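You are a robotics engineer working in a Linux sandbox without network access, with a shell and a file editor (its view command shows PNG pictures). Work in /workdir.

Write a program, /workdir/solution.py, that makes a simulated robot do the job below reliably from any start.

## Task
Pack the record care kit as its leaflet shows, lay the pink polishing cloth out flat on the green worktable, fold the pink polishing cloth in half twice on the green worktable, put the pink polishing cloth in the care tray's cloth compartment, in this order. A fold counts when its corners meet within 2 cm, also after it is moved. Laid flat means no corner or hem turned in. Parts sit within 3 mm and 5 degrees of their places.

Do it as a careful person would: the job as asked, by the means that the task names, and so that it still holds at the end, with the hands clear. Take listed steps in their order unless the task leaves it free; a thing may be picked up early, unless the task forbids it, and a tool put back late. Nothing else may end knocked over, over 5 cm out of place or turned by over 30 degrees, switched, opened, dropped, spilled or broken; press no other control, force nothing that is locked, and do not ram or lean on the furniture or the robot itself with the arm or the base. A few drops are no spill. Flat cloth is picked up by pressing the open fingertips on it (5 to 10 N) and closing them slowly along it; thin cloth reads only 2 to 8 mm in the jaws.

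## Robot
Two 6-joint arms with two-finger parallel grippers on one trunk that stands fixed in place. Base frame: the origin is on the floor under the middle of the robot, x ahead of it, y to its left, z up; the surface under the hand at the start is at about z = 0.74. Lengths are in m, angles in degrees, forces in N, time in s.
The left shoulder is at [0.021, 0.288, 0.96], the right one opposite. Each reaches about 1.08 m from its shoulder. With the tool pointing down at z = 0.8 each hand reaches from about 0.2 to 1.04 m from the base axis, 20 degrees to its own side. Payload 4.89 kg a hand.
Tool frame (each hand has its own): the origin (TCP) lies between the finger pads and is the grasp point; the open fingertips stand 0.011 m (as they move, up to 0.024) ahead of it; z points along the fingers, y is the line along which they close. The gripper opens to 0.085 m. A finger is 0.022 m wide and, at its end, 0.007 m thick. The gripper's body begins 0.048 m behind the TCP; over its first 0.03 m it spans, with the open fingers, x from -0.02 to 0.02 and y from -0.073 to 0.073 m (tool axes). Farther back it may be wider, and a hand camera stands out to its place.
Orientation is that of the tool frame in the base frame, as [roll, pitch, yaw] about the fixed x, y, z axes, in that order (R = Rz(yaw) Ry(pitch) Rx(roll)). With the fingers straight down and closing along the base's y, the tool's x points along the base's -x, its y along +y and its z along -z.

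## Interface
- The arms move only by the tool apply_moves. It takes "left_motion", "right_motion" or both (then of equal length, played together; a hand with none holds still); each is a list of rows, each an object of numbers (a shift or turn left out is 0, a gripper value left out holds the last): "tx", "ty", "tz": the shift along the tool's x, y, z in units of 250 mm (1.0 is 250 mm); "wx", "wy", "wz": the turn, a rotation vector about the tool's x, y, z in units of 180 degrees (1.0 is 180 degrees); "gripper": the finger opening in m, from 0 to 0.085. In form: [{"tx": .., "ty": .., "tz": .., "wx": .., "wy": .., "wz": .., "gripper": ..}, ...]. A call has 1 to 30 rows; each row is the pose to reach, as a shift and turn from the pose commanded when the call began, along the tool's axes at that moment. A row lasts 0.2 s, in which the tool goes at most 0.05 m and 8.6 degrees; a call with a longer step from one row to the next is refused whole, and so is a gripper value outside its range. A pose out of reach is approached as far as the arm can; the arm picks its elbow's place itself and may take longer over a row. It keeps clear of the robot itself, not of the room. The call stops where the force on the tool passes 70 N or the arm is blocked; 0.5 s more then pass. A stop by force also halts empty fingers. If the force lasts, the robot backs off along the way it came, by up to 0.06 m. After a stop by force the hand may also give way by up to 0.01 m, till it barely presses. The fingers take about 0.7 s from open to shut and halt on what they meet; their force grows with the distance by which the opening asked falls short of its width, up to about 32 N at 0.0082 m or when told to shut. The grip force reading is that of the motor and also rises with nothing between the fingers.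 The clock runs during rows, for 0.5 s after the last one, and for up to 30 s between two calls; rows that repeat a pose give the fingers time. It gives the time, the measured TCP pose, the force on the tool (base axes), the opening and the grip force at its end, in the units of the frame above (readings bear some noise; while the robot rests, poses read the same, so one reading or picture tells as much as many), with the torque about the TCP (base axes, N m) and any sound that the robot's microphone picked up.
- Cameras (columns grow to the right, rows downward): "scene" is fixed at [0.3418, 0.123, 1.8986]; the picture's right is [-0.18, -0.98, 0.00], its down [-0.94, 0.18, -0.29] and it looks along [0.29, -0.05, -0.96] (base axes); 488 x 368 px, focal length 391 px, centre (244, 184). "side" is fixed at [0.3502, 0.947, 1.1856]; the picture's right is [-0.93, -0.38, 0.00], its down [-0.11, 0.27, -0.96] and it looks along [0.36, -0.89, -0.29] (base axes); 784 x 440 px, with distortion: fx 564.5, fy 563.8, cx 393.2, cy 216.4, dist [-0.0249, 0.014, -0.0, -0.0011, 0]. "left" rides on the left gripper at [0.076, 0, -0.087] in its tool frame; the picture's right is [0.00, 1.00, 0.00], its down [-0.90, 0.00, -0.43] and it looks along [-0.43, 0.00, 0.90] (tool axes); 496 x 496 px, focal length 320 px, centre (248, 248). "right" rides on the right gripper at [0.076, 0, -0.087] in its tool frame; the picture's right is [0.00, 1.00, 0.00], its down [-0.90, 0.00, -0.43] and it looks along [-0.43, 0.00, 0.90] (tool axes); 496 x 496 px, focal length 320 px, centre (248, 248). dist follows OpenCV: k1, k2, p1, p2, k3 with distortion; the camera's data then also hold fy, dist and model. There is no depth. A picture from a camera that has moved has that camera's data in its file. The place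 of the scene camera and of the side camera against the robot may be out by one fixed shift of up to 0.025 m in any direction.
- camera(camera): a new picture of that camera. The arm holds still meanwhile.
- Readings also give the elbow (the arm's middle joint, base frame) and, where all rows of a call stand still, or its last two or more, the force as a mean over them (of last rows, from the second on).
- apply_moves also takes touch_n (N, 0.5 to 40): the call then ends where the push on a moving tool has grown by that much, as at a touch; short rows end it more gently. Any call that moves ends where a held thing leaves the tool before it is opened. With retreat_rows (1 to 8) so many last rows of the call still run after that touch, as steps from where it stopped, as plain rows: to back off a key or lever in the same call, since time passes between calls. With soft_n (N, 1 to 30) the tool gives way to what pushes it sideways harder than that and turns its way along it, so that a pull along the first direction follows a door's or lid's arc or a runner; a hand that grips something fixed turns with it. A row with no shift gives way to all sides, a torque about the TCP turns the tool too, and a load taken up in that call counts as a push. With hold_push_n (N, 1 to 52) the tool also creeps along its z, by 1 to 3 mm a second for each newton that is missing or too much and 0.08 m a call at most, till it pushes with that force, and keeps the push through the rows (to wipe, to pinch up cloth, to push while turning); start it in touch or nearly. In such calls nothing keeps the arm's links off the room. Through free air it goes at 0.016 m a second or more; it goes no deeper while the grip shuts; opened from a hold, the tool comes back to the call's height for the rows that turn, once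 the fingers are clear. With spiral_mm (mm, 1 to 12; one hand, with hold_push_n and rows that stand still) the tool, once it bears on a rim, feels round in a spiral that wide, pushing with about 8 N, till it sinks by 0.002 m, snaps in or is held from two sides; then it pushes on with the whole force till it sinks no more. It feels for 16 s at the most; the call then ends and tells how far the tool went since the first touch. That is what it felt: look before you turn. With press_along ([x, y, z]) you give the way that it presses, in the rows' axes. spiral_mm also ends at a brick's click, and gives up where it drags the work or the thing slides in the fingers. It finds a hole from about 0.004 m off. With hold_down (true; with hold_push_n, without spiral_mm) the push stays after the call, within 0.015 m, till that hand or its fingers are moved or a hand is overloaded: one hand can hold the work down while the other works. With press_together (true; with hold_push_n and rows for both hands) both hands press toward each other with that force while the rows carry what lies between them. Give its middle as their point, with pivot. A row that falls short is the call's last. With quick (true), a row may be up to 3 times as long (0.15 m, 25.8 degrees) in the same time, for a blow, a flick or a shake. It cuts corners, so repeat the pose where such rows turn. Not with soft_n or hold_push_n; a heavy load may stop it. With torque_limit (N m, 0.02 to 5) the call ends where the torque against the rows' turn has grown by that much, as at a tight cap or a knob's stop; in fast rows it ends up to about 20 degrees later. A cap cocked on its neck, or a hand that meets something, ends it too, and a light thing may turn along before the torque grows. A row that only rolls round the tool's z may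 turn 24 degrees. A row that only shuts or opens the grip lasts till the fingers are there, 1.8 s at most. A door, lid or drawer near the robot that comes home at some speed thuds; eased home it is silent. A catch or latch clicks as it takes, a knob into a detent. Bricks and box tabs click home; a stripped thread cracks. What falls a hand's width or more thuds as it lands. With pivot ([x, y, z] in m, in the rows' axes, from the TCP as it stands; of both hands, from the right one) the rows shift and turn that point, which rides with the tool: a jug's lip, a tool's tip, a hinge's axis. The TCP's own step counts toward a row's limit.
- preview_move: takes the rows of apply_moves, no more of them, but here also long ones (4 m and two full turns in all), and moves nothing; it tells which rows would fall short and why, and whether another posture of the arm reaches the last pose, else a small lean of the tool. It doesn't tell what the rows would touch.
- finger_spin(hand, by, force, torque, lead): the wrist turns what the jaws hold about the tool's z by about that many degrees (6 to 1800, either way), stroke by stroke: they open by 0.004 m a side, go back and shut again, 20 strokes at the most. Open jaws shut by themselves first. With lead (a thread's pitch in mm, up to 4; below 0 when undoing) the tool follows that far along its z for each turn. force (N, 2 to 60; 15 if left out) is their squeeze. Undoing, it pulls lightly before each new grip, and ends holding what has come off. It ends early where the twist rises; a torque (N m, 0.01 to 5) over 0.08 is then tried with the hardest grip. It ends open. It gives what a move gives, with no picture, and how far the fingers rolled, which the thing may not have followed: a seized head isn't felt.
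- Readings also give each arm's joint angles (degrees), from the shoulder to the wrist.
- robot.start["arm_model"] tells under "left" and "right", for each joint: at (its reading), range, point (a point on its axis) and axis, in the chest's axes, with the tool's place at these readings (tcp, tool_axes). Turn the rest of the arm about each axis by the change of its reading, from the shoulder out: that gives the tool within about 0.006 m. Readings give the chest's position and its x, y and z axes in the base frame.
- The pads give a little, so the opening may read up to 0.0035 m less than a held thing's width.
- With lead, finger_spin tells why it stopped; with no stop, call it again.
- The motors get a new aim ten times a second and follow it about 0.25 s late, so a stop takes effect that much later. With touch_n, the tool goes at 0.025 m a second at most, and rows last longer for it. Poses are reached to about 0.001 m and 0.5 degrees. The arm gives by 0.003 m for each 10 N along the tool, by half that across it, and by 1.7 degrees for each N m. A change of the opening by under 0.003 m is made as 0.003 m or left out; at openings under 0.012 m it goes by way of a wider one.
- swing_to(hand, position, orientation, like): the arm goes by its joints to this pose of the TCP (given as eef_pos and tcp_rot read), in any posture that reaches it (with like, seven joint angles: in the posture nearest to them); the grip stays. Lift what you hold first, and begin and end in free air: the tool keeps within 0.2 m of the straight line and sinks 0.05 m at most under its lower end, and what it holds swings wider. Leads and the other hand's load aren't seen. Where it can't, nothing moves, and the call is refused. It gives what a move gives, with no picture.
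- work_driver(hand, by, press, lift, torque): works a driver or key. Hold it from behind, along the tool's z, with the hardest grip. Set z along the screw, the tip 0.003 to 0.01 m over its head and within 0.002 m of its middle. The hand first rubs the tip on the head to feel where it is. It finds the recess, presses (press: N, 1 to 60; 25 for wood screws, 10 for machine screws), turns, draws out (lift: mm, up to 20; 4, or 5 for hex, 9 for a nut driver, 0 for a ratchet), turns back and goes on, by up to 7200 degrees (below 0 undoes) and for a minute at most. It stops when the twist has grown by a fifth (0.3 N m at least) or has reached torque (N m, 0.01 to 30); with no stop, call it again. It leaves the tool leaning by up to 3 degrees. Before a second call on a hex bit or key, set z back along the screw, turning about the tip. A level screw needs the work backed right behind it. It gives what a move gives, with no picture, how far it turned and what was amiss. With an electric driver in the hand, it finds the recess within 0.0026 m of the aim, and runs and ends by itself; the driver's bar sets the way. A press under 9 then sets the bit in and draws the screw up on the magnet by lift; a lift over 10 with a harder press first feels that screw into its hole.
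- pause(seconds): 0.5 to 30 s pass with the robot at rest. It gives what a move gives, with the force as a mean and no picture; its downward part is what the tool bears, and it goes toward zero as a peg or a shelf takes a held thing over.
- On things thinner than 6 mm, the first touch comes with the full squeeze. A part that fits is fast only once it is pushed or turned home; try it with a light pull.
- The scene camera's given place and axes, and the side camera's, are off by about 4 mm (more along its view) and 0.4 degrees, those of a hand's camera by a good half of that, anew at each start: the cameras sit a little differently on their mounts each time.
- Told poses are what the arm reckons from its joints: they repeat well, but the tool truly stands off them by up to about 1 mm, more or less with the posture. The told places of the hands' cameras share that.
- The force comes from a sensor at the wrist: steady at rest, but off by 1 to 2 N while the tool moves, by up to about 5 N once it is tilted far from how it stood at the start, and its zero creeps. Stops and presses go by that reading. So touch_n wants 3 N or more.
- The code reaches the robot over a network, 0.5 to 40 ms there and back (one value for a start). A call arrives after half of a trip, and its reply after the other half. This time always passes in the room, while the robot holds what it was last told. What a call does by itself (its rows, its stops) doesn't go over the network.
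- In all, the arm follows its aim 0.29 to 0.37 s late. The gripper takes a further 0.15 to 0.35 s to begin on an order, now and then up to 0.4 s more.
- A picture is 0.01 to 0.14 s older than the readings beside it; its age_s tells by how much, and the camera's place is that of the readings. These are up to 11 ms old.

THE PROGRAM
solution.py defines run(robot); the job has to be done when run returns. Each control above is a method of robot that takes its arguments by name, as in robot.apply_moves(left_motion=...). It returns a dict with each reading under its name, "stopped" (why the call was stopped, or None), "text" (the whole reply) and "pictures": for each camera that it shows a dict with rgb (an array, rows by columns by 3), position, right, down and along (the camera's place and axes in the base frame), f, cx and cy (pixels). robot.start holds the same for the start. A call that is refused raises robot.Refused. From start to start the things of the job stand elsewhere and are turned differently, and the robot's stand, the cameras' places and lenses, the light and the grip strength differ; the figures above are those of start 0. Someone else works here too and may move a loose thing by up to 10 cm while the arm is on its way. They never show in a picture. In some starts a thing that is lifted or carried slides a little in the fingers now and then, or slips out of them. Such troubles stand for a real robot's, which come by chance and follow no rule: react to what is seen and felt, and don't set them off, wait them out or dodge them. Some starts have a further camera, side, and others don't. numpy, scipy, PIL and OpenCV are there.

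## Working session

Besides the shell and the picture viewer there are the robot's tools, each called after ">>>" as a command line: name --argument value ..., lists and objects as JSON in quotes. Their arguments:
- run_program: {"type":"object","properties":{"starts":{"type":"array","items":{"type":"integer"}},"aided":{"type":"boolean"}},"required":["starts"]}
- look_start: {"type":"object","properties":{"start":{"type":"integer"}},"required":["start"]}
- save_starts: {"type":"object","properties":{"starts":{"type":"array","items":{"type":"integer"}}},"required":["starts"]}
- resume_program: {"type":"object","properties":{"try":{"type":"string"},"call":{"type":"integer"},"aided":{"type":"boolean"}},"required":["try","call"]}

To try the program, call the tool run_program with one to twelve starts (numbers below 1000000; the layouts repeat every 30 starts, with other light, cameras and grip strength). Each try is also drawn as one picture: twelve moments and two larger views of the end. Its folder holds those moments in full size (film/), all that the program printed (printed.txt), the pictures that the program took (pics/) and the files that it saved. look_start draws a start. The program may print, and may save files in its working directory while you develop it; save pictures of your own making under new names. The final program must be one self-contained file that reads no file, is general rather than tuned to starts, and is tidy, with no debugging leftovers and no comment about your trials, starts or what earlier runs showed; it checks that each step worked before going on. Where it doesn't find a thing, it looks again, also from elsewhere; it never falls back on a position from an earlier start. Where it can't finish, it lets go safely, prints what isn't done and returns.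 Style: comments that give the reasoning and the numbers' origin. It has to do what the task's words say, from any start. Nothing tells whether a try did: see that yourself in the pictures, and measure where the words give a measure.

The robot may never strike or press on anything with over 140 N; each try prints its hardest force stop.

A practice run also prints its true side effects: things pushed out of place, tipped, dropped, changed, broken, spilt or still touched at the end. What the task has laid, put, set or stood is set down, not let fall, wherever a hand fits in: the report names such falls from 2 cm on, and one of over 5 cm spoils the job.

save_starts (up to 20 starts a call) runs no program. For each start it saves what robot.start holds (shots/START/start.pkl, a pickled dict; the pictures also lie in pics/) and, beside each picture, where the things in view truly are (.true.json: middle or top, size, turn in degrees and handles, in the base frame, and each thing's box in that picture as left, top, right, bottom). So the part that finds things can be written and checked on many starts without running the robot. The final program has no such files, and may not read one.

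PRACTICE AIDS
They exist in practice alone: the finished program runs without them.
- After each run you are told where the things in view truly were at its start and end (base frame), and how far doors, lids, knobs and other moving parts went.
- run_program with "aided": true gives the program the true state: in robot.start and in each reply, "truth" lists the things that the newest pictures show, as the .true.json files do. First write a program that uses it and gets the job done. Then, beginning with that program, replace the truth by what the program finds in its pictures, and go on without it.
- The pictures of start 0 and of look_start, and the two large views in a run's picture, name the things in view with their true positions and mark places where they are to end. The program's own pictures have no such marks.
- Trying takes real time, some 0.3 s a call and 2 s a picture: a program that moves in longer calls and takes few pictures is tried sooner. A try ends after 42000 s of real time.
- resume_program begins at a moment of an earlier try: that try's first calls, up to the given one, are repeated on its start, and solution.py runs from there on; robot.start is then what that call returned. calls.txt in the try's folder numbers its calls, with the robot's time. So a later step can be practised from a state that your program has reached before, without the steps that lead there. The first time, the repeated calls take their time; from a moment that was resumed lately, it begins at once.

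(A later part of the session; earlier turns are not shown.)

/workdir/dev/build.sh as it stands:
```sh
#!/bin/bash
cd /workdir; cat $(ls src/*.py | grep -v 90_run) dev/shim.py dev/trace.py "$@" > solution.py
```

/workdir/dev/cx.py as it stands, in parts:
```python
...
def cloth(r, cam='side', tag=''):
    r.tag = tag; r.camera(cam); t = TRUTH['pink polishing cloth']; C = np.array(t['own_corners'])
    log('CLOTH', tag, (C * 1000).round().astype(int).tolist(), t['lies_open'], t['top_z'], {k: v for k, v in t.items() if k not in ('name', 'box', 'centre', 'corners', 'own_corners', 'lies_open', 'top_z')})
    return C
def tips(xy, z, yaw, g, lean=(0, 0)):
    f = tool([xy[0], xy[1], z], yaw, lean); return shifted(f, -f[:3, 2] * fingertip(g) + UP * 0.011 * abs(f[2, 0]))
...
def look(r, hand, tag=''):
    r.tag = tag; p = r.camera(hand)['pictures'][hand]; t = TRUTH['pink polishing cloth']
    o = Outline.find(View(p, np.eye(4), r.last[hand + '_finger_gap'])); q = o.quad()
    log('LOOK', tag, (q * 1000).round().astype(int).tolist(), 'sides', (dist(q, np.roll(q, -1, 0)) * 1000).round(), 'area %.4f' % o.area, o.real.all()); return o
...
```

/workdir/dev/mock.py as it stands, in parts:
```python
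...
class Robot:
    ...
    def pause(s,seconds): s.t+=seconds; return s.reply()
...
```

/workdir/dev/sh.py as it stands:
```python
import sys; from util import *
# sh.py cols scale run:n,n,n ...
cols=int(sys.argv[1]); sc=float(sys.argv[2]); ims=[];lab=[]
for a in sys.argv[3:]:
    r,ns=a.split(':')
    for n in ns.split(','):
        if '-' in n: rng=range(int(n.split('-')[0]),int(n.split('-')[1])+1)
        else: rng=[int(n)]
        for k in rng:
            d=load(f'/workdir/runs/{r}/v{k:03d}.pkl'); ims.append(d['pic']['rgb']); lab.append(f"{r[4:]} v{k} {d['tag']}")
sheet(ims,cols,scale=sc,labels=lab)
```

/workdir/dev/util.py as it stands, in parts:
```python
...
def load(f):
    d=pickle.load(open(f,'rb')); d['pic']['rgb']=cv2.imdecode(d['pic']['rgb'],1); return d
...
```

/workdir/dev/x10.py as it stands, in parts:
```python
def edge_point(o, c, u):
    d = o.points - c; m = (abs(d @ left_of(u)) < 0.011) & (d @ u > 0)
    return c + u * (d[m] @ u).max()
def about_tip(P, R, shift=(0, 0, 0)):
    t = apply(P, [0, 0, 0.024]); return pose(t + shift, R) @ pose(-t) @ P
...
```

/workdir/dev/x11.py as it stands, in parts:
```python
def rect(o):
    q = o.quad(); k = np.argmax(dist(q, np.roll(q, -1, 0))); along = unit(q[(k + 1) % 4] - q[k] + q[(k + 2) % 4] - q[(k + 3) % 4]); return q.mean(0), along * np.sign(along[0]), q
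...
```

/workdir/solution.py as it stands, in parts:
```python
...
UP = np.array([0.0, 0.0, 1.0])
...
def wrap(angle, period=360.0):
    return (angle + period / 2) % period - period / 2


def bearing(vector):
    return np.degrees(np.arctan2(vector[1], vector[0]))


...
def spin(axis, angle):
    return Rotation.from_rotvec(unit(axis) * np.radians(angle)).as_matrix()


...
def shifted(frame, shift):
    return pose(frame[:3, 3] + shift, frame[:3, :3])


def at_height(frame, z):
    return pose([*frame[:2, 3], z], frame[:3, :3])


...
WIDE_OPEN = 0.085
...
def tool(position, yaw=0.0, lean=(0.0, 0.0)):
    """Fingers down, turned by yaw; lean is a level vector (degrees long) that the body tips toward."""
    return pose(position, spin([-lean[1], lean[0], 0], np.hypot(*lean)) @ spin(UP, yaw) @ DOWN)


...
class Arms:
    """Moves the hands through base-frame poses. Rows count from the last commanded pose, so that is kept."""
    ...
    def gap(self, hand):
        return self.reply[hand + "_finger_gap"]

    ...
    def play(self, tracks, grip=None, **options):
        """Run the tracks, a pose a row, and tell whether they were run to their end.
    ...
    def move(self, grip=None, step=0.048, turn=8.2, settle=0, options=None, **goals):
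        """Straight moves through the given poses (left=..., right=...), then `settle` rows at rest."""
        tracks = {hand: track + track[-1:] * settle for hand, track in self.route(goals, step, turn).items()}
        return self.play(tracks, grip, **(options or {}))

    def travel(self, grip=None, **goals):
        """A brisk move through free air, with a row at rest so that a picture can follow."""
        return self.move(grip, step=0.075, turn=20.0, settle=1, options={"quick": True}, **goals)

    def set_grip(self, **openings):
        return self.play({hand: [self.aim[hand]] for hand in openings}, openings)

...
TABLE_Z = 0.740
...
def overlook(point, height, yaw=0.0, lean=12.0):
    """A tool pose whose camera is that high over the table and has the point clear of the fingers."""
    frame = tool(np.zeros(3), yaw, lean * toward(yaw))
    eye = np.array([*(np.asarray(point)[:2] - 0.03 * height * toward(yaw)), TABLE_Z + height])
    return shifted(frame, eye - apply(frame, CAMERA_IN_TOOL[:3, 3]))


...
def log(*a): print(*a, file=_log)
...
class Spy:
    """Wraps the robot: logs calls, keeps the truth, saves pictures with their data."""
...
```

```bash
cd /workdir && grep -E "CLOTH|SCOOP|LOOK|^sep|^gap|^True|^False|hold_push" runs/032_start18/log.txt | cut -c1-200 | head -30; cd dev; python sh.py 4 0.7 032_start18:2-8
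```

```text
LOOK  [[666, 171], [632, 291], [379, 212], [415, 104]] sides [125. 265. 115. 259.] area 0.0332 True
 [6] apply 6 {'hold_push_n': 10} real 76/104 t 68.8  ('l', [0.6458, 0.2299, 0.7686], [169.9, 0.0, -73.7], [-2.7, -1.4, 10.8], 0.002)
SCOOP True 0.002
CLOTH scooped [[627, 284, 751], [623, 291, 741], [385, 215, 744], [402, 226, 741]] 0.49 0.764 {}
CLOTH mid [[512, 256, 812], [624, 287, 751], [385, 215, 744], [402, 226, 741]] 0.41 0.835 {}
CLOTH  [[513, 256, 812], [624, 287, 752], [385, 215, 744], [402, 226, 741]] 0.41 0.835 {}
gap 0.002
CLOTH end [[383, 215, 752], [498, 275, 749], [385, 215, 743], [399, 229, 741]] 0.29 0.786 {}
CLOTH  [[383, 215, 751], [497, 275, 749], [385, 215, 743], [399, 229, 741]] 0.29 0.786 {}
CLOTH fold2 [[383, 215, 751], [501, 275, 745], [384, 215, 743], [399, 229, 741]] 0.31 0.781 {}
CLOTH  [[383, 215, 751], [501, 275, 745], [384, 215, 743], [399, 229, 741]] 0.31 0.781 {}
LOOK fold2 [[541, 132], [529, 284], [377, 216], [419, 104]] sides [152. 167. 119. 125.] area 0.0206 True
```

View /tmp/m.png

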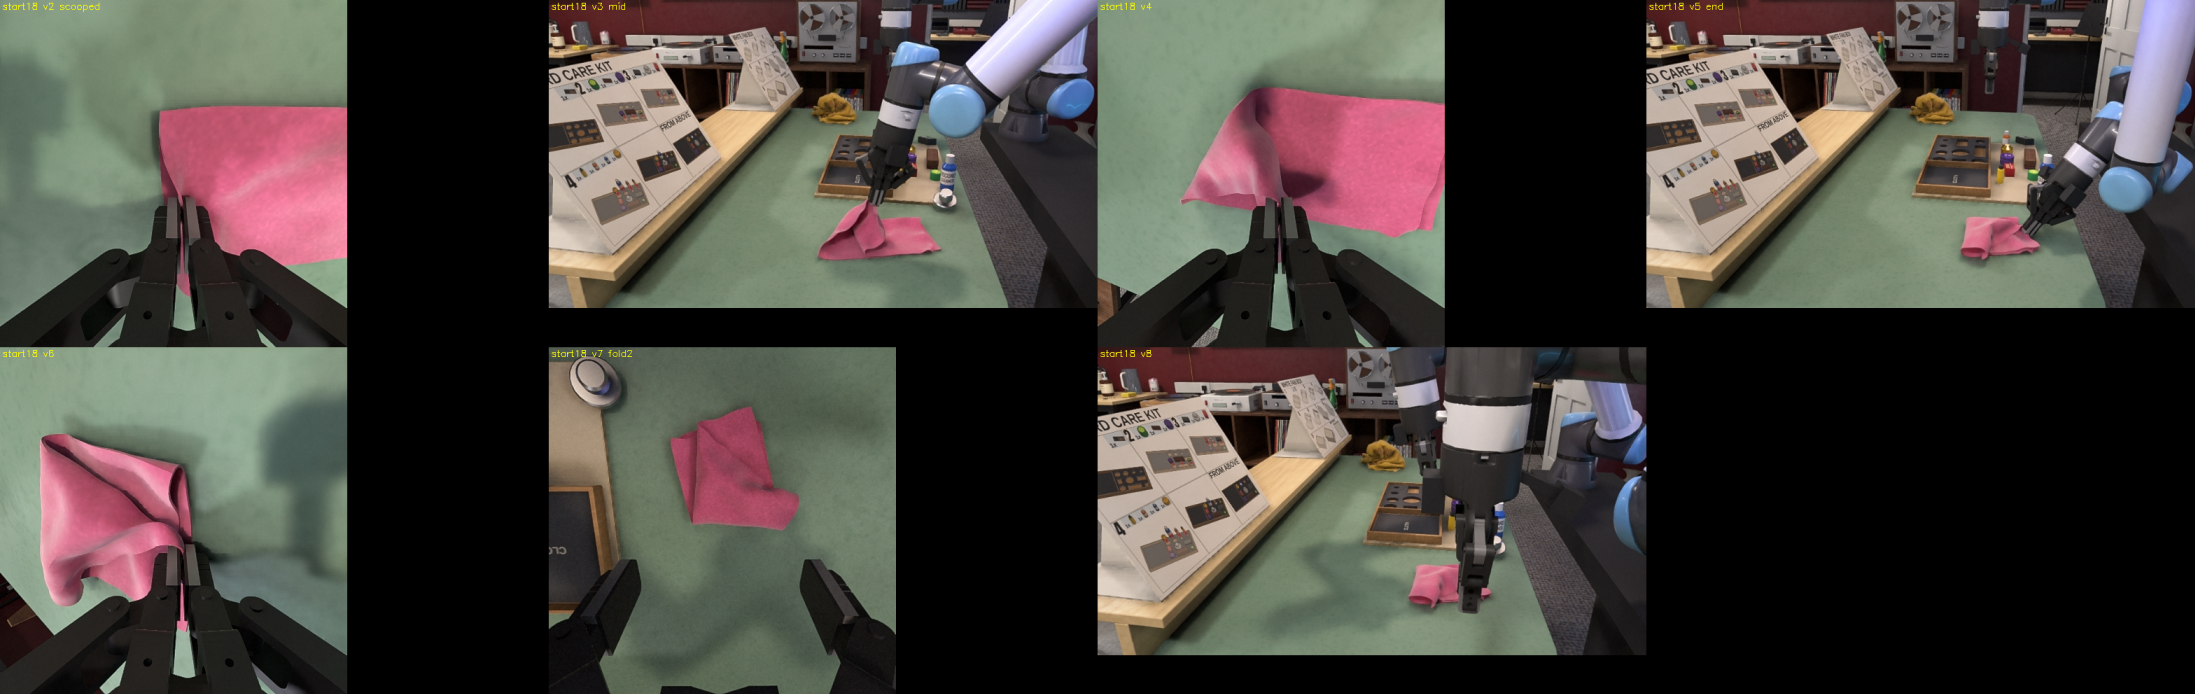

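```bash
cd /workdir && sed -n 1,60p src/44_search.py; cat dev/trace.py; cat dev/c0.py; cat dev/util.py
```

```text
# ------------------------------------------------------------------------------------------------
# Finding the parts
# ------------------------------------------------------------------------------------------------

# True sightings score from 1.1 (the mirror-bright weight in shade) to 2.3, chance matches up to about 1.
SURE, DOUBTFUL = 1.6, 0.8


def likeness(part, frame, views, shifts=np.zeros((1, 3)), sharp=True):
    """How well the views show the part there, for each shift; about 2 for a true sighting.

    Its colours count up to 1 and its edges a little more. Its own colour all round it counts against.
    """
    total, cover = 0.0, 0.0
    for view in views:
        eye = apply(inverse(frame), view.eye)
        points, colours, facing = (values[::1 if sharp else 3] for values in part.skin_from(eye))
        pixels = view.project(apply(frame, points) + shifts[:, None])
        weight = facing / np.bincount(colours, facing)[colours] ** 0.6      # small marks tell much
        total = total + view.odds_at(pixels, colours) @ weight / weight.sum()
        cover = cover + view.sees(pixels) @ facing / facing.sum()

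        points, ways = (values[::1 if sharp else 2] for values in part.edges_from(eye))
        drawn, normal = view.normals(apply(frame, points), ways @ frame[:3, :3].T)
        pixels = view.project(apply(frame, points) + shifts[:, None])
        doubled = np.column_stack([normal[:, 0] ** 2 - normal[:, 1] ** 2, 2 * normal[:, 0] * normal[:, 1]])
        edges = (view.sample(view.grain[0 if sharp else 1], pixels) * doubled).sum(-1) * view.sees(pixels)

        outward = toward(np.arange(0, 360, 20))
        around = pixels[:, (drawn @ outward).argmax(0)] + 5 * outward.T
        total = total + 2 * edges.mean(1) - view.odds_at(around, part.main_colour).mean(1)
    return total / np.maximum(cover, 0.7)


def resting(part, place, rotation, ground):
    """The part's frame with its middle over that place and its lowest point on the ground."""
    middle = UP * part.height / 2
    rise = -((part.edge - middle) @ rotation[2]).min()
    return pose(np.array([*place[:2], ground + rise]) - rotation @ middle, rotation)


def attitudes(part, tumbled):
    """Ways in which the part may rest: standing, and if `tumbled` lying or upside down."""
    headings = [spin(UP, yaw) for yaw in np.arange(0, 360, 15.0)]
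    distinct = headings[:1] if part.round else headings if part.marks else headings[:12]
    if not tumbled:
        return distinct
    sides = [spin([0, 1, 0], 90)] if part.round else [spin([1, 0, 0], 90)]
    if not part.round and part.size[0] < 2 * part.height:       # a stubby box may stand on end too
        sides.append(spin([0, 1, 0], 90))
    return ([heading @ side for side in sides for heading in headings]
            + [heading @ spin([1, 0, 0], 180) for heading in distinct[:12]])


def square_of_shifts(span, step):
    steps = np.arange(-span, span + step / 2, step)
    return np.array([(x, y, 0) for x in steps for y in steps])


def slide(part, frames, views, shifts):

def _short(x):
    if isinstance(x, Part): return x.name
    if isinstance(x, np.ndarray): return ('T%s/%.0f' % (x[:3, 3].round(4), angle_between(x[:3, 2], UP))) if x.shape == (4, 4) else str(x.round(3)) if x.size < 9 else 'arr'
    if isinstance(x, (tuple, list)): return '(' + ','.join(map(_short, x[:6])) + ')'
    if isinstance(x, dict): return '{' + ','.join(_short(k) for k in x) + '}'
    if isinstance(x, (float, np.floating)): return '%.4g' % x
    if isinstance(x, (bool, np.bool_, int, str, type(None), np.integer)): return str(x)
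    return '.'
SPY = []
def trace(owner, *names, enter=False):
    for name in names:
        def wrap_(f, name=name):
            def g(*a, **k):
                args = ','.join(s for s in map(_short, a) if s != '.')
                if enter:
                    log('>', name, args)
                    if SPY: old, SPY[0].tag = SPY[0].tag, name + ':' + args[:24]
                r = f(*a, **k)
                if enter and SPY: SPY[0].tag = old
                log('<', name, args[:40] if enter else args[:120], '->', _short(r)); return r
            return g
        if owner is None: globals()[name] = wrap_(globals()[name])
        else: setattr(owner, name, wrap_(getattr(owner, name)))
TN = dict(zip([p.name for p in KIT], ['green bubble level', 'walnut record brush', 'purple stylus gel pot', 'black stylus scale', 'silver record weight', 'red stylus box', 'yellow stylus brush', 'orange cleaner bottle', 'blue cleaner bottle', 'brass spindle adapter']))
def report_parts():
    t = TRUTH.get('record care tray')
    if not t: return
    T = pose([*t['centre'][:2], 0], spin(UP, t['yaw'])); bad = []
    for p in KIT:
        q = TRUTH.get(TN[p.name])
        if q and (dist(p.middle(T @ p.pocket), q['centre']) > 0.003 or q['tilt'] > 4): bad.append((p.name, q['centre'], q['tilt']))
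    log('RESULT parts not seated:', bad)
import json,glob,numpy as np,cv2,pickle
from lib import *
ims=[];lab=[]
for s in range(30):
    th={}
    for f in glob.glob(f'/workdir/shots/{s}/pics/*.true.json'):
        for t in json.load(open(f))['things']: th[t['name']]=t
    q=th['pink polishing cloth']; tb=th['green worktable']
    if s==0: print(q,tb)
    st=pickle.load(open(f'/workdir/shots/{s}/start.pkl','rb')); V=View(st['pictures']['scene'])
    c=np.array(q['centre'][:2]); pl=Plan(c-.17,c+.17,.0014); im,_=pl.straighten(V,V.rgb,.75)
    im=im.clip(0,255).astype('u1').copy()
    for k in q['own_corners']:
        i=pl.index(k); cv2.circle(im,(int(i[1]),int(i[0])),4,(0,255,255) if k[2]<.745 else (255,255,0),1)
    ims.append(im[::-1,::-1]); lab.append('%d %s'%(s,c.round(2)))
    print(s,c,tb.get('top')[:2],end=' | ')
sheet(ims,6,labels=lab)
import pickle,glob,sys,numpy as np,cv2
def load(f):
    d=pickle.load(open(f,'rb')); d['pic']['rgb']=cv2.imdecode(d['pic']['rgb'],1); return d
def views(run): return [load(f) for f in sorted(glob.glob(f'/workdir/runs/{run}/v*.pkl'))]
def sheet(ims,cols,path='/tmp/m.png',scale=1.0,labels=None):
    h=max(i.shape[0] for i in ims); w=max(i.shape[1] for i in ims); rows=-(-len(ims)//cols)
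    out=np.zeros((rows*h,cols*w,3),'u1')
    for k,i in enumerate(ims):
        i=np.ascontiguousarray(i if i.ndim==3 else np.dstack([i]*3)).astype('u1').copy()
        if labels: cv2.putText(i,str(labels[k]),(3,13),0,.45,(255,255,0),1)
        out[k//cols*h:k//cols*h+i.shape[0],k%cols*w:k%cols*w+i.shape[1]]=i
    if scale!=1: out=cv2.resize(out,None,fx=scale,fy=scale,interpolation=cv2.INTER_AREA if scale<1 else cv2.INTER_CUBIC)
    cv2.imwrite(path,out[...,::-1])
```

```bash
cd /workdir && python - <<'EOF'
import json,glob
import numpy as np
for s in range(30):
    f=glob.glob(f'shots/{s}/pics/*scene*.true.json')[0]
    T={t['name']:t for t in json.load(open(f))} if isinstance(json.load(open(f)),list) else json.load(open(f))
    g=lambda n,k: (np.array(T[n].get(k, T[n].get('centre')))*1000).round().astype(int).tolist() if n in T else None
    tb=g('green worktable','top')
    print(s,'tab',tb[:2],'tray',g('record care tray','centre')[:2],'bay',(g("care tray's cloth compartment",'top') or [0,0])[:2],'cloth',[ [c[0],c[1],c[2]-740] for c in g('pink polishing cloth','own_corners')])
EOF
cat dev/x3.py | head -60
```

```text
def run(robot):
    r = Spy(robot); a = Arms(r); C = cloth(r, tag='start')
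    a.travel(right=tool([0.5, -0.3, 1.02]))
    e = np.array([0.600, 0.381]); u = unit([0.0, 1.0])
    ok = scoop(a, 'left', e, u); cloth(r, 'left', 'pinched')
    if not ok: return
    end = np.array([0.595, 0.150, 0.755])
    arc(a, {'left': end}, 0.085, 35, part=(0, .5)); cloth(r, 'side', 'mid'); cloth(r, 'left')
    arc(a, {'left': end}, 0.085, 35, part=(.5, 1)); cloth(r, 'side', 'end'); cloth(r, 'left')
    a.set_grip(left=0.02); a.move(left=backed_off(a.aim['left'], 0.04))
    C = topview(r, a, np.array([0.6, 0.19]), 'fold2', 'left'); cloth(r)
    for d in (90, 0, 135):
      for lean in (0, 12, 20):
        u = toward(d); c = np.array([0.52, 0.2])
        def P(sep): return dict(left=tips(c + u * sep / 2, 0.83, d + 180 + 45, 0, lean * u), right=tips(c - u * sep / 2, 0.83, d - 45, 0, -lean * u))
        ok = a.move(grip={h: 0.0 for h in HANDS}, **P(0.32)); last = None
        for sep in (0.24, 0.2, 0.17, 0.15, 0.13, 0.11):
            if not ok or not a.move(step=0.02, **P(sep)): break
            last = sep
        log('SEP', d, lean, last, dist(a.pose('left')[:3, 3], a.pose('right')[:3, 3]), why(a, **P(0.1))[1][:200])
        a.move(**P(0.32))Traceback (most recent call last):
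  File "<stdin>", line 8, in <module>
TypeError: 'NoneType' object is not subscriptable
```

```bash
cd /workdir && grep -n "def table_outline" -A22 src/44_search.py; python - <<'EOF'
import json,glob
import numpy as np
for s in range(30):
    T={}
    for f in glob.glob(f'shots/{s}/pics/*.true.json'):
        for t in json.load(open(f))['things']: T[t['name']]=t
    g=lambda n,k: (np.array(T[n].get(k, T[n].get('centre')))*1000).round().astype(int).tolist() if n in T else [0,0]
    tb=g('green worktable','top')
    print(s,'tab',tb[:2],'bay',g("care tray's cloth compartment",'top')[:2],'cloth',*['%d,%d,%d'%(c[0],c[1],c[2]-740) for c in g('pink polishing cloth','own_corners')])
EOF
cd dev; python c0.py >/dev/null
```

```text
126:def table_outline(views, plan):
127-    """Where the table top is: the hull of everything green that lies at its height."""
128-    green = np.zeros(plan.shape, bool)
129-    for view in views:
130-        image, seen = plan.straighten(view, view.odds("table"), TABLE_Z)
131-        green |= ndimage.binary_opening(seen & (image > 0.7), iterations=3)
132-    mask = np.zeros(plan.shape, np.uint8)
133-    if green.any():
134-        cv2.fillConvexPoly(mask, cv2.convexHull(np.argwhere(green)[:, ::-1].astype(np.int32)), 1)
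135-    return mask > 0
136-
137-
138-def fit_at(part, place, views, tray):
139-    """The best pose of the part near that place, as (score, frame); tumbled ones only if need be."""
140-    grounds = grounds_at(place, tray)
141-    shifts = square_of_shifts(0.012 + 0.25 * max(part.height, part.size.max()), 0.003)
142-    fits = []
143-    for tumbled in (False, True):
144-        frames = [resting(part, place, rotation, np.mean(grounds)) for rotation in attitudes(part, tumbled)]
145-        fits.append(fit_part(part, [frame for _, frame in slide(part, frames, views, shifts)[:3]], views, grounds))
146-        if fits[-1][0] > SURE:
147-            break
148-    return max(fits, key=lambda fit: fit[0])
0 tab [720, -180] bay [677, -79] cloth 811,411,1 788,335,1 833,230,1 701,235,32
1 tab [720, -180] bay [677, -79] cloth 762,466,20 750,364,1 830,269,1 659,335,1
2 tab [770, -130] bay [727, -29] cloth 818,485,1 821,392,1 855,278,1 720,408,1
3 tab [720, -130] bay [677, -29] cloth 738,530,1 739,445,1 821,360,1 644,418,1
4 tab [620, -80] bay [577, 21] cloth 619,539,13 625,436,1 741,332,1 545,400,1
5 tab [620, -130] bay [577, -29] cloth 630,474,1 673,396,1 744,309,1 552,339,1
6 tab [570, -180] bay [527, -79] cloth 667,485,1 661,384,1 722,296,1 547,360,1
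7 tab [720, -80] bay [677, 21] cloth 802,539,1 857,484,1 927,426,1 761,377,1
8 tab [620, -180] bay [577, -79] cloth 704,432,2 715,345,4 736,227,1 580,340,1
9 tab [620, -230] bay [577, -129] cloth 598,409,1 633,339,1 733,284,1 546,272,1
10 tab [670, -230] bay [627, -129] cloth 754,420,1 775,334,1 814,240,1 793,354,20
11 tab [620, -230] bay [577, -129] cloth 693,438,1 646,350,1 704,257,1 524,328,1
12 tab [570, -130] bay [544, -330] cloth 546,527,3 581,445,1 633,349,1 474,373,1
13 tab [670, -230] bay [627, -129] cloth 685,404,1 703,303,1 764,221,1 580,271,1
14 tab [620, -180] bay [577, -79] cloth 638,427,1 691,357,1 776,324,1 628,289,1
15 tab [670, -230] bay [626, -118] cloth 699,399,1 713,310,1 784,222,1 629,262,1
16 tab [770, -180] bay [727, -79] cloth 852,467,1 892,393,1 991,353,2 855,368,1
17 tab [570, -230] bay [527, -129] cloth 565,453,1 573,364,1 639,249,1 477,326,1
18 tab [620, -180] bay [577, -79] cloth 651,445,1 697,396,8 798,308,1 592,284,1
19 tab [670, -80] bay [628, 27] cloth 735,582,4 722,470,1 798,374,3 633,437,1
20 tab [770, -180] bay [726, -88] cloth 809,499,2 799,394,1 840,310,1 671,383,1
21 tab [720, -130] bay [677, -29] cloth 782,467,1 788,376,1 846,293,1 676,363,1
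22 tab [670, -180] bay [627, -79] cloth 706,467,1 747,394,1 857,340,1 686,316,1
23 tab [620, -280] bay [577, -179] cloth 726,357,2 747,272,1 820,189,1 645,243,1
24 tab [670, -230] bay [627, -129] cloth 659,446,1 690,363,1 786,303,1 634,316,1
25 tab [670, -180] bay [627, -79] cloth 677,505,1 708,416,1 782,340,1 597,379,1
26 tab [620, -230] bay [577, -129] cloth 616,438,1 641,360,1 727,282,1 554,308,1
27 tab [670, -180] bay [627, -79] cloth 701,459,1 699,364,1 774,281,1 594,339,2
28 tab [670, -130] bay [617, -442] cloth 705,526,1 757,467,3 851,405,1 665,339,1
29 tab [620, -280] bay [577, -179] cloth 679,414,2 686,317,1 768,224,3 585,285,1
```

View /tmp/m.png

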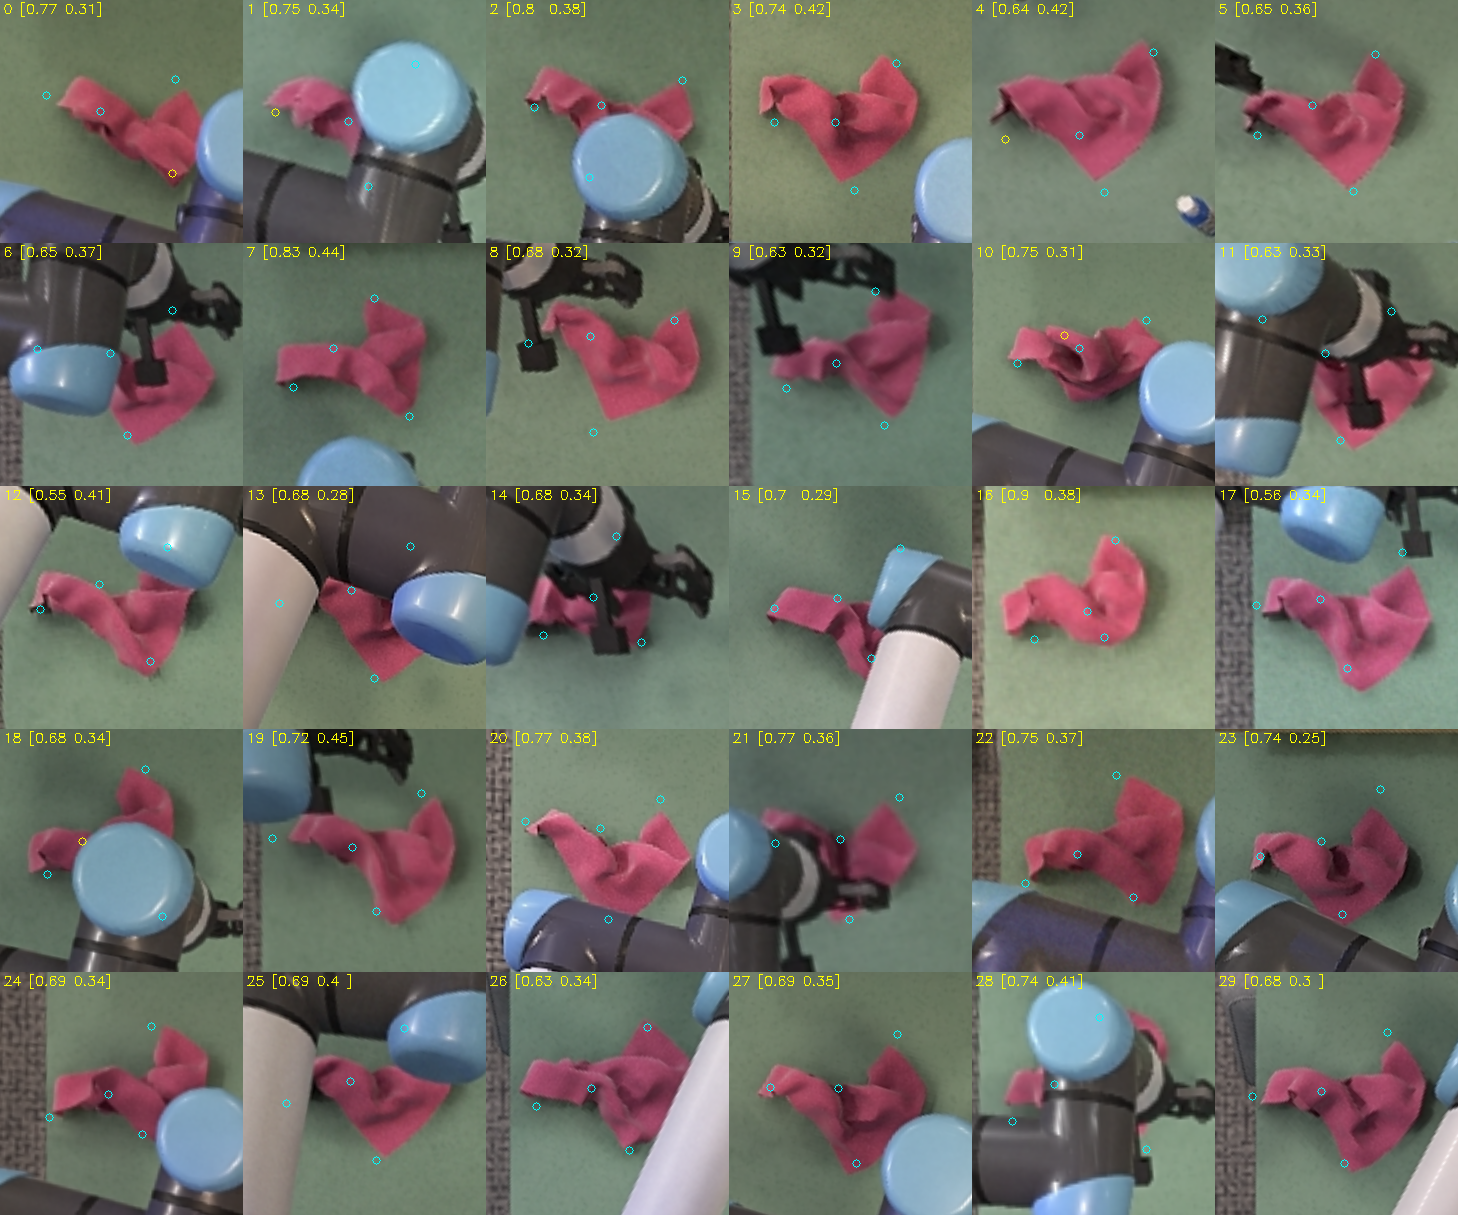

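```bash
cd /workdir && cat > dev/x12.py <<'EOF'
def scoop6(r, a, h, edge, out, g=0.06, outside=0.004, roll=10, roll2=None, force=10, yaw=None, z=TABLE_Z):
    yaw = wrap(bearing(out) + 90, 180) if yaw is None else yaw
    c = edge + out * (outside - g / 2)
    at = lambda dz: tips(c, z + dz + (g / 2 + 0.007) * np.sin(np.radians(roll)), yaw, g, roll * out)
    ok = a.move(grip={h: g}, **{h: [at(0.06), at(0.03)]}); ok = ok and a.play({h: [at(dz) for dz in (0.015, 0.005, -0.001, -0.001)]})
    gs = [None] * 2 + [float(v) for v in np.linspace(g, 0.012, 1 + int(np.ceil((g - 0.012) / 0.016)))[1:]] + [0.0]
    if roll2 is None: a.play({h: [a.aim[h]] * len(gs)}, {h: gs}, hold_push_n=force)
    else:
        a.play({h: [a.aim[h]] * (len(gs) - 1)}, {h: gs[:-1]}, hold_push_n=force)
        P = about_tip(a.aim[h], spin([-out[1], out[0], 0], roll2 - roll), UP * 0.013 * np.radians(roll2 - roll))
        a.play({h: [P] * 2}, {h: [None, 0.0]}, hold_push_n=force)
    return a.gap(h)
def run(robot):
    r = Spy(robot); a = Arms(r); r.last = robot.pause(seconds=0.5); o = look(r, 'right'); h = 'left'
    a.travel(right=tool([0.5, -0.15, 1.0]))
    for n, kw in enumerate([dict(), dict(), dict(roll=6), dict(roll=6), dict(g=0.046, roll=6, roll2=14), dict(g=0.046, roll=6, roll2=14)]):
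        c, along, q = rect(o); out = along * (1 if n % 2 == 0 else -1); e = edge_point(o, c, out)
        a.travel(left=tool([*(e + 0.03 * out), 0.88], bearing(along) + 90))
        g0 = scoop6(r, a, h, e, out, yaw=bearing(along) + 90, **kw); C0 = cloth(r, h, 'scooped'); P = a.aim[h]
        a.move(left=[shifted(P, [*-0.005 * out, 0.02]), shifted(P, [*-0.04 * out, 0.07])]); C = cloth(r, h, 'up'); log('TRIAL', n, kw, g0, a.gap(h), C[:, 2])
        a.move(step=0.03, left=[shifted(P, [*0.005 * out, 0.02]), shifted(P, [*0.018 * out, 0.004])]); a.set_grip(left=0.03); a.move(left=at_height(a.aim[h], 0.82))
        a.travel(grip={h: WIDE_OPEN}, left=overlook(c, 0.33)); cloth(r, h, 'after'); o = look(r, h)
EOF
dev/build.sh dev/cx.py dev/x10.py dev/x11.py dev/x12.py && python -m py_compile solution.py && echo ok
```

```text
ok
```

>>> resume_program --try "023_start18" --call 36 --aided true

```text
start 18: the program ran to its end; ended at 186 s after 83 calls; force stops 0; side effects: none; picture: runs/033_start18/film.png
truly, at the start (base frame, m): record care tray middle [0.577, -0.2, 0.761], turned -90.0 degrees; blue cleaner bottle middle [0.342, -0.064, 0.796], turned 169.0 degrees; orange cleaner bottle middle [0.43, -0.385, 0.776], turned -93.0 degrees; yellow stylus brush middle [0.456, -0.088, 0.774], turned -86.0 degrees; silver record weight middle [0.357, 0.027, 0.767], turned 42.0 degrees; black stylus scale middle [0.365, -0.433, 0.758], turned -65.0 degrees; walnut record brush middle [0.365, -0.24, 0.765], turned -94.0 degrees; green bubble level middle [0.365, -0.125, 0.76], turned -91.0 degrees; brass spindle adapter middle [0.43, -0.31, 0.765], turned -88.0 degrees; red stylus box middle [0.43, -0.148, 0.762], turned -85.0 degrees; purple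 stylus gel pot middle [0.433, -0.232, 0.762], turned -95.0 degrees; pink polishing cloth middle [0.684, 0.341, 0.757], its own corners [[0.651, 0.445, 0.741], [0.697, 0.396, 0.748], [0.798, 0.308, 0.741], [0.592, 0.284, 0.741]], 34% lying open; green worktable top [0.62, -0.18, 0.74], turned -90.0 degrees; care tray's cloth compartment top [0.577, -0.079, 0.755], turned -90.0 degrees; beige work board middle [0.505, -0.2, 0.744], turned -90.0 degrees
truly, at the end (base frame, m): record care tray middle [0.577, -0.2, 0.761], turned -90.0 degrees; blue cleaner bottle middle [0.342, -0.064, 0.796], turned 169.0 degrees; orange cleaner bottle middle [0.43, -0.385, 0.776], turned -93.0 degrees; yellow stylus brush middle [0.456, -0.088, 0.774], turned -86.0 degrees; silver record weight middle [0.357, 0.027, 0.767], turned 42.0 degrees; walnut record brush middle [0.365, -0.24, 0.765], turned -94.0 degrees; green bubble level middle [0.365, -0.125, 0.76], turned -91.0 degrees; brass spindle adapter middle [0.43, -0.31, 0.765], turned -88.0 degrees; red stylus box middle [0.43, -0.148, 0.762], turned -85.0 degrees; purple stylus gel pot middle [0.433, -0.232, 0.762], turned -95.0 degrees; pink polishing cloth middle [0.524, 0.213, 0.744], its own corners [[0.603, 0.321, 0.742], [0.595, 0.327, 0.741], [0.394, 0.177, 0.742], [0.399, 0.202, 0.741]], 49% lying open; green worktable top [0.62, -0.18, 0.74], turned -90.0 degrees; care tray's cloth compartment top [0.577, -0.079, 0.755], turned -90.0 degrees; beige work board middle [0.505, -0.2, 0.744], turned -90.0 degrees; care kit leaflet middle [1.008, 0.253, 0.975], turned -91.0 degrees
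```

```bash
cd /workdir; grep -E "CLOTH|TRIAL" runs/033_start18/log.txt | cut -c1-120 | head -30; cd dev; python sh.py 6 0.6 033_start18:2,3,4,6,7,8,10,11,12,14,15,16,18,19,20,22,23,24
```

```text
CLOTH scooped [[632, 287, 741], [622, 287, 741], [384, 213, 744], [401, 226, 741]] 0.47 0.757 {}
CLOTH up [[596, 276, 809], [623, 293, 741], [384, 213, 744], [401, 226, 741]] 0.46 0.823 {}
TRIAL 0 {} 0.0023 0.0023 [0.809 0.741 0.744 0.741]
CLOTH after [[656, 296, 741], [642, 306, 741], [402, 214, 744], [423, 230, 741]] 0.51 0.759 {}
CLOTH scooped [[644, 302, 741], [636, 308, 741], [430, 208, 761], [431, 208, 775]] 0.45 0.779 {}
CLOTH up [[646, 302, 741], [639, 308, 741], [466, 220, 825], [481, 227, 842]] 0.4 0.844 {}
TRIAL 1 {} 0.0032 0.0029 [0.741 0.741 0.825 0.842]
CLOTH after [[622, 305, 741], [615, 310, 741], [390, 200, 756], [397, 211, 748]] 0.5 0.76 {}
CLOTH scooped [[619, 301, 747], [609, 299, 741], [390, 202, 751], [401, 217, 746]] 0.47 0.761 {}
CLOTH up [[577, 286, 811], [612, 306, 741], [388, 201, 750], [399, 217, 745]] 0.45 0.826 {}
TRIAL 2 {'roll': 6} 0.004 0.0029 [0.811 0.741 0.75  0.745]
CLOTH after [[636, 312, 743], [624, 319, 741], [400, 201, 742], [416, 219, 741]] 0.5 0.76 {}
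CLOTH scooped [[623, 311, 743], [615, 317, 741], [412, 192, 742], [426, 217, 770]] 0.46 0.776 {}
CLOTH up [[623, 311, 743], [615, 317, 741], [449, 211, 807], [452, 226, 825]] 0.39 0.838 {}
TRIAL 3 {'roll': 6} 0.0032 0.0032 [0.743 0.741 0.807 0.825]
CLOTH after [[611, 308, 742], [606, 313, 741], [391, 190, 741], [395, 202, 747]] 0.5 0.767 {}
CLOTH scooped [[618, 309, 743], [609, 309, 741], [393, 194, 750], [404, 208, 743]] 0.48 0.757 {}
CLOTH up [[579, 291, 811], [610, 314, 741], [392, 194, 748], [403, 208, 742]] 0.46 0.823 {}
TRIAL 4 {'g': 0.046, 'roll': 6, 'roll2': 14} 0.0029 0.0029 [0.811 0.741 0.748 0.742]
CLOTH after [[637, 322, 744], [627, 331, 741], [409, 199, 741], [422, 219, 741]] 0.51 0.759 {}
CLOTH scooped [[623, 325, 742], [615, 331, 741], [433, 194, 762], [430, 201, 779]] 0.46 0.783 {}
CLOTH up [[624, 325, 742], [616, 331, 741], [467, 213, 827], [486, 225, 847]] 0.4 0.847 {}
TRIAL 5 {'g': 0.046, 'roll': 6, 'roll2': 14} 0.0036 0.0029 [0.742 0.741 0.827 0.847]
CLOTH after [[603, 321, 742], [595, 327, 741], [394, 177, 742], [399, 202, 741]] 0.49 0.762 {}
```

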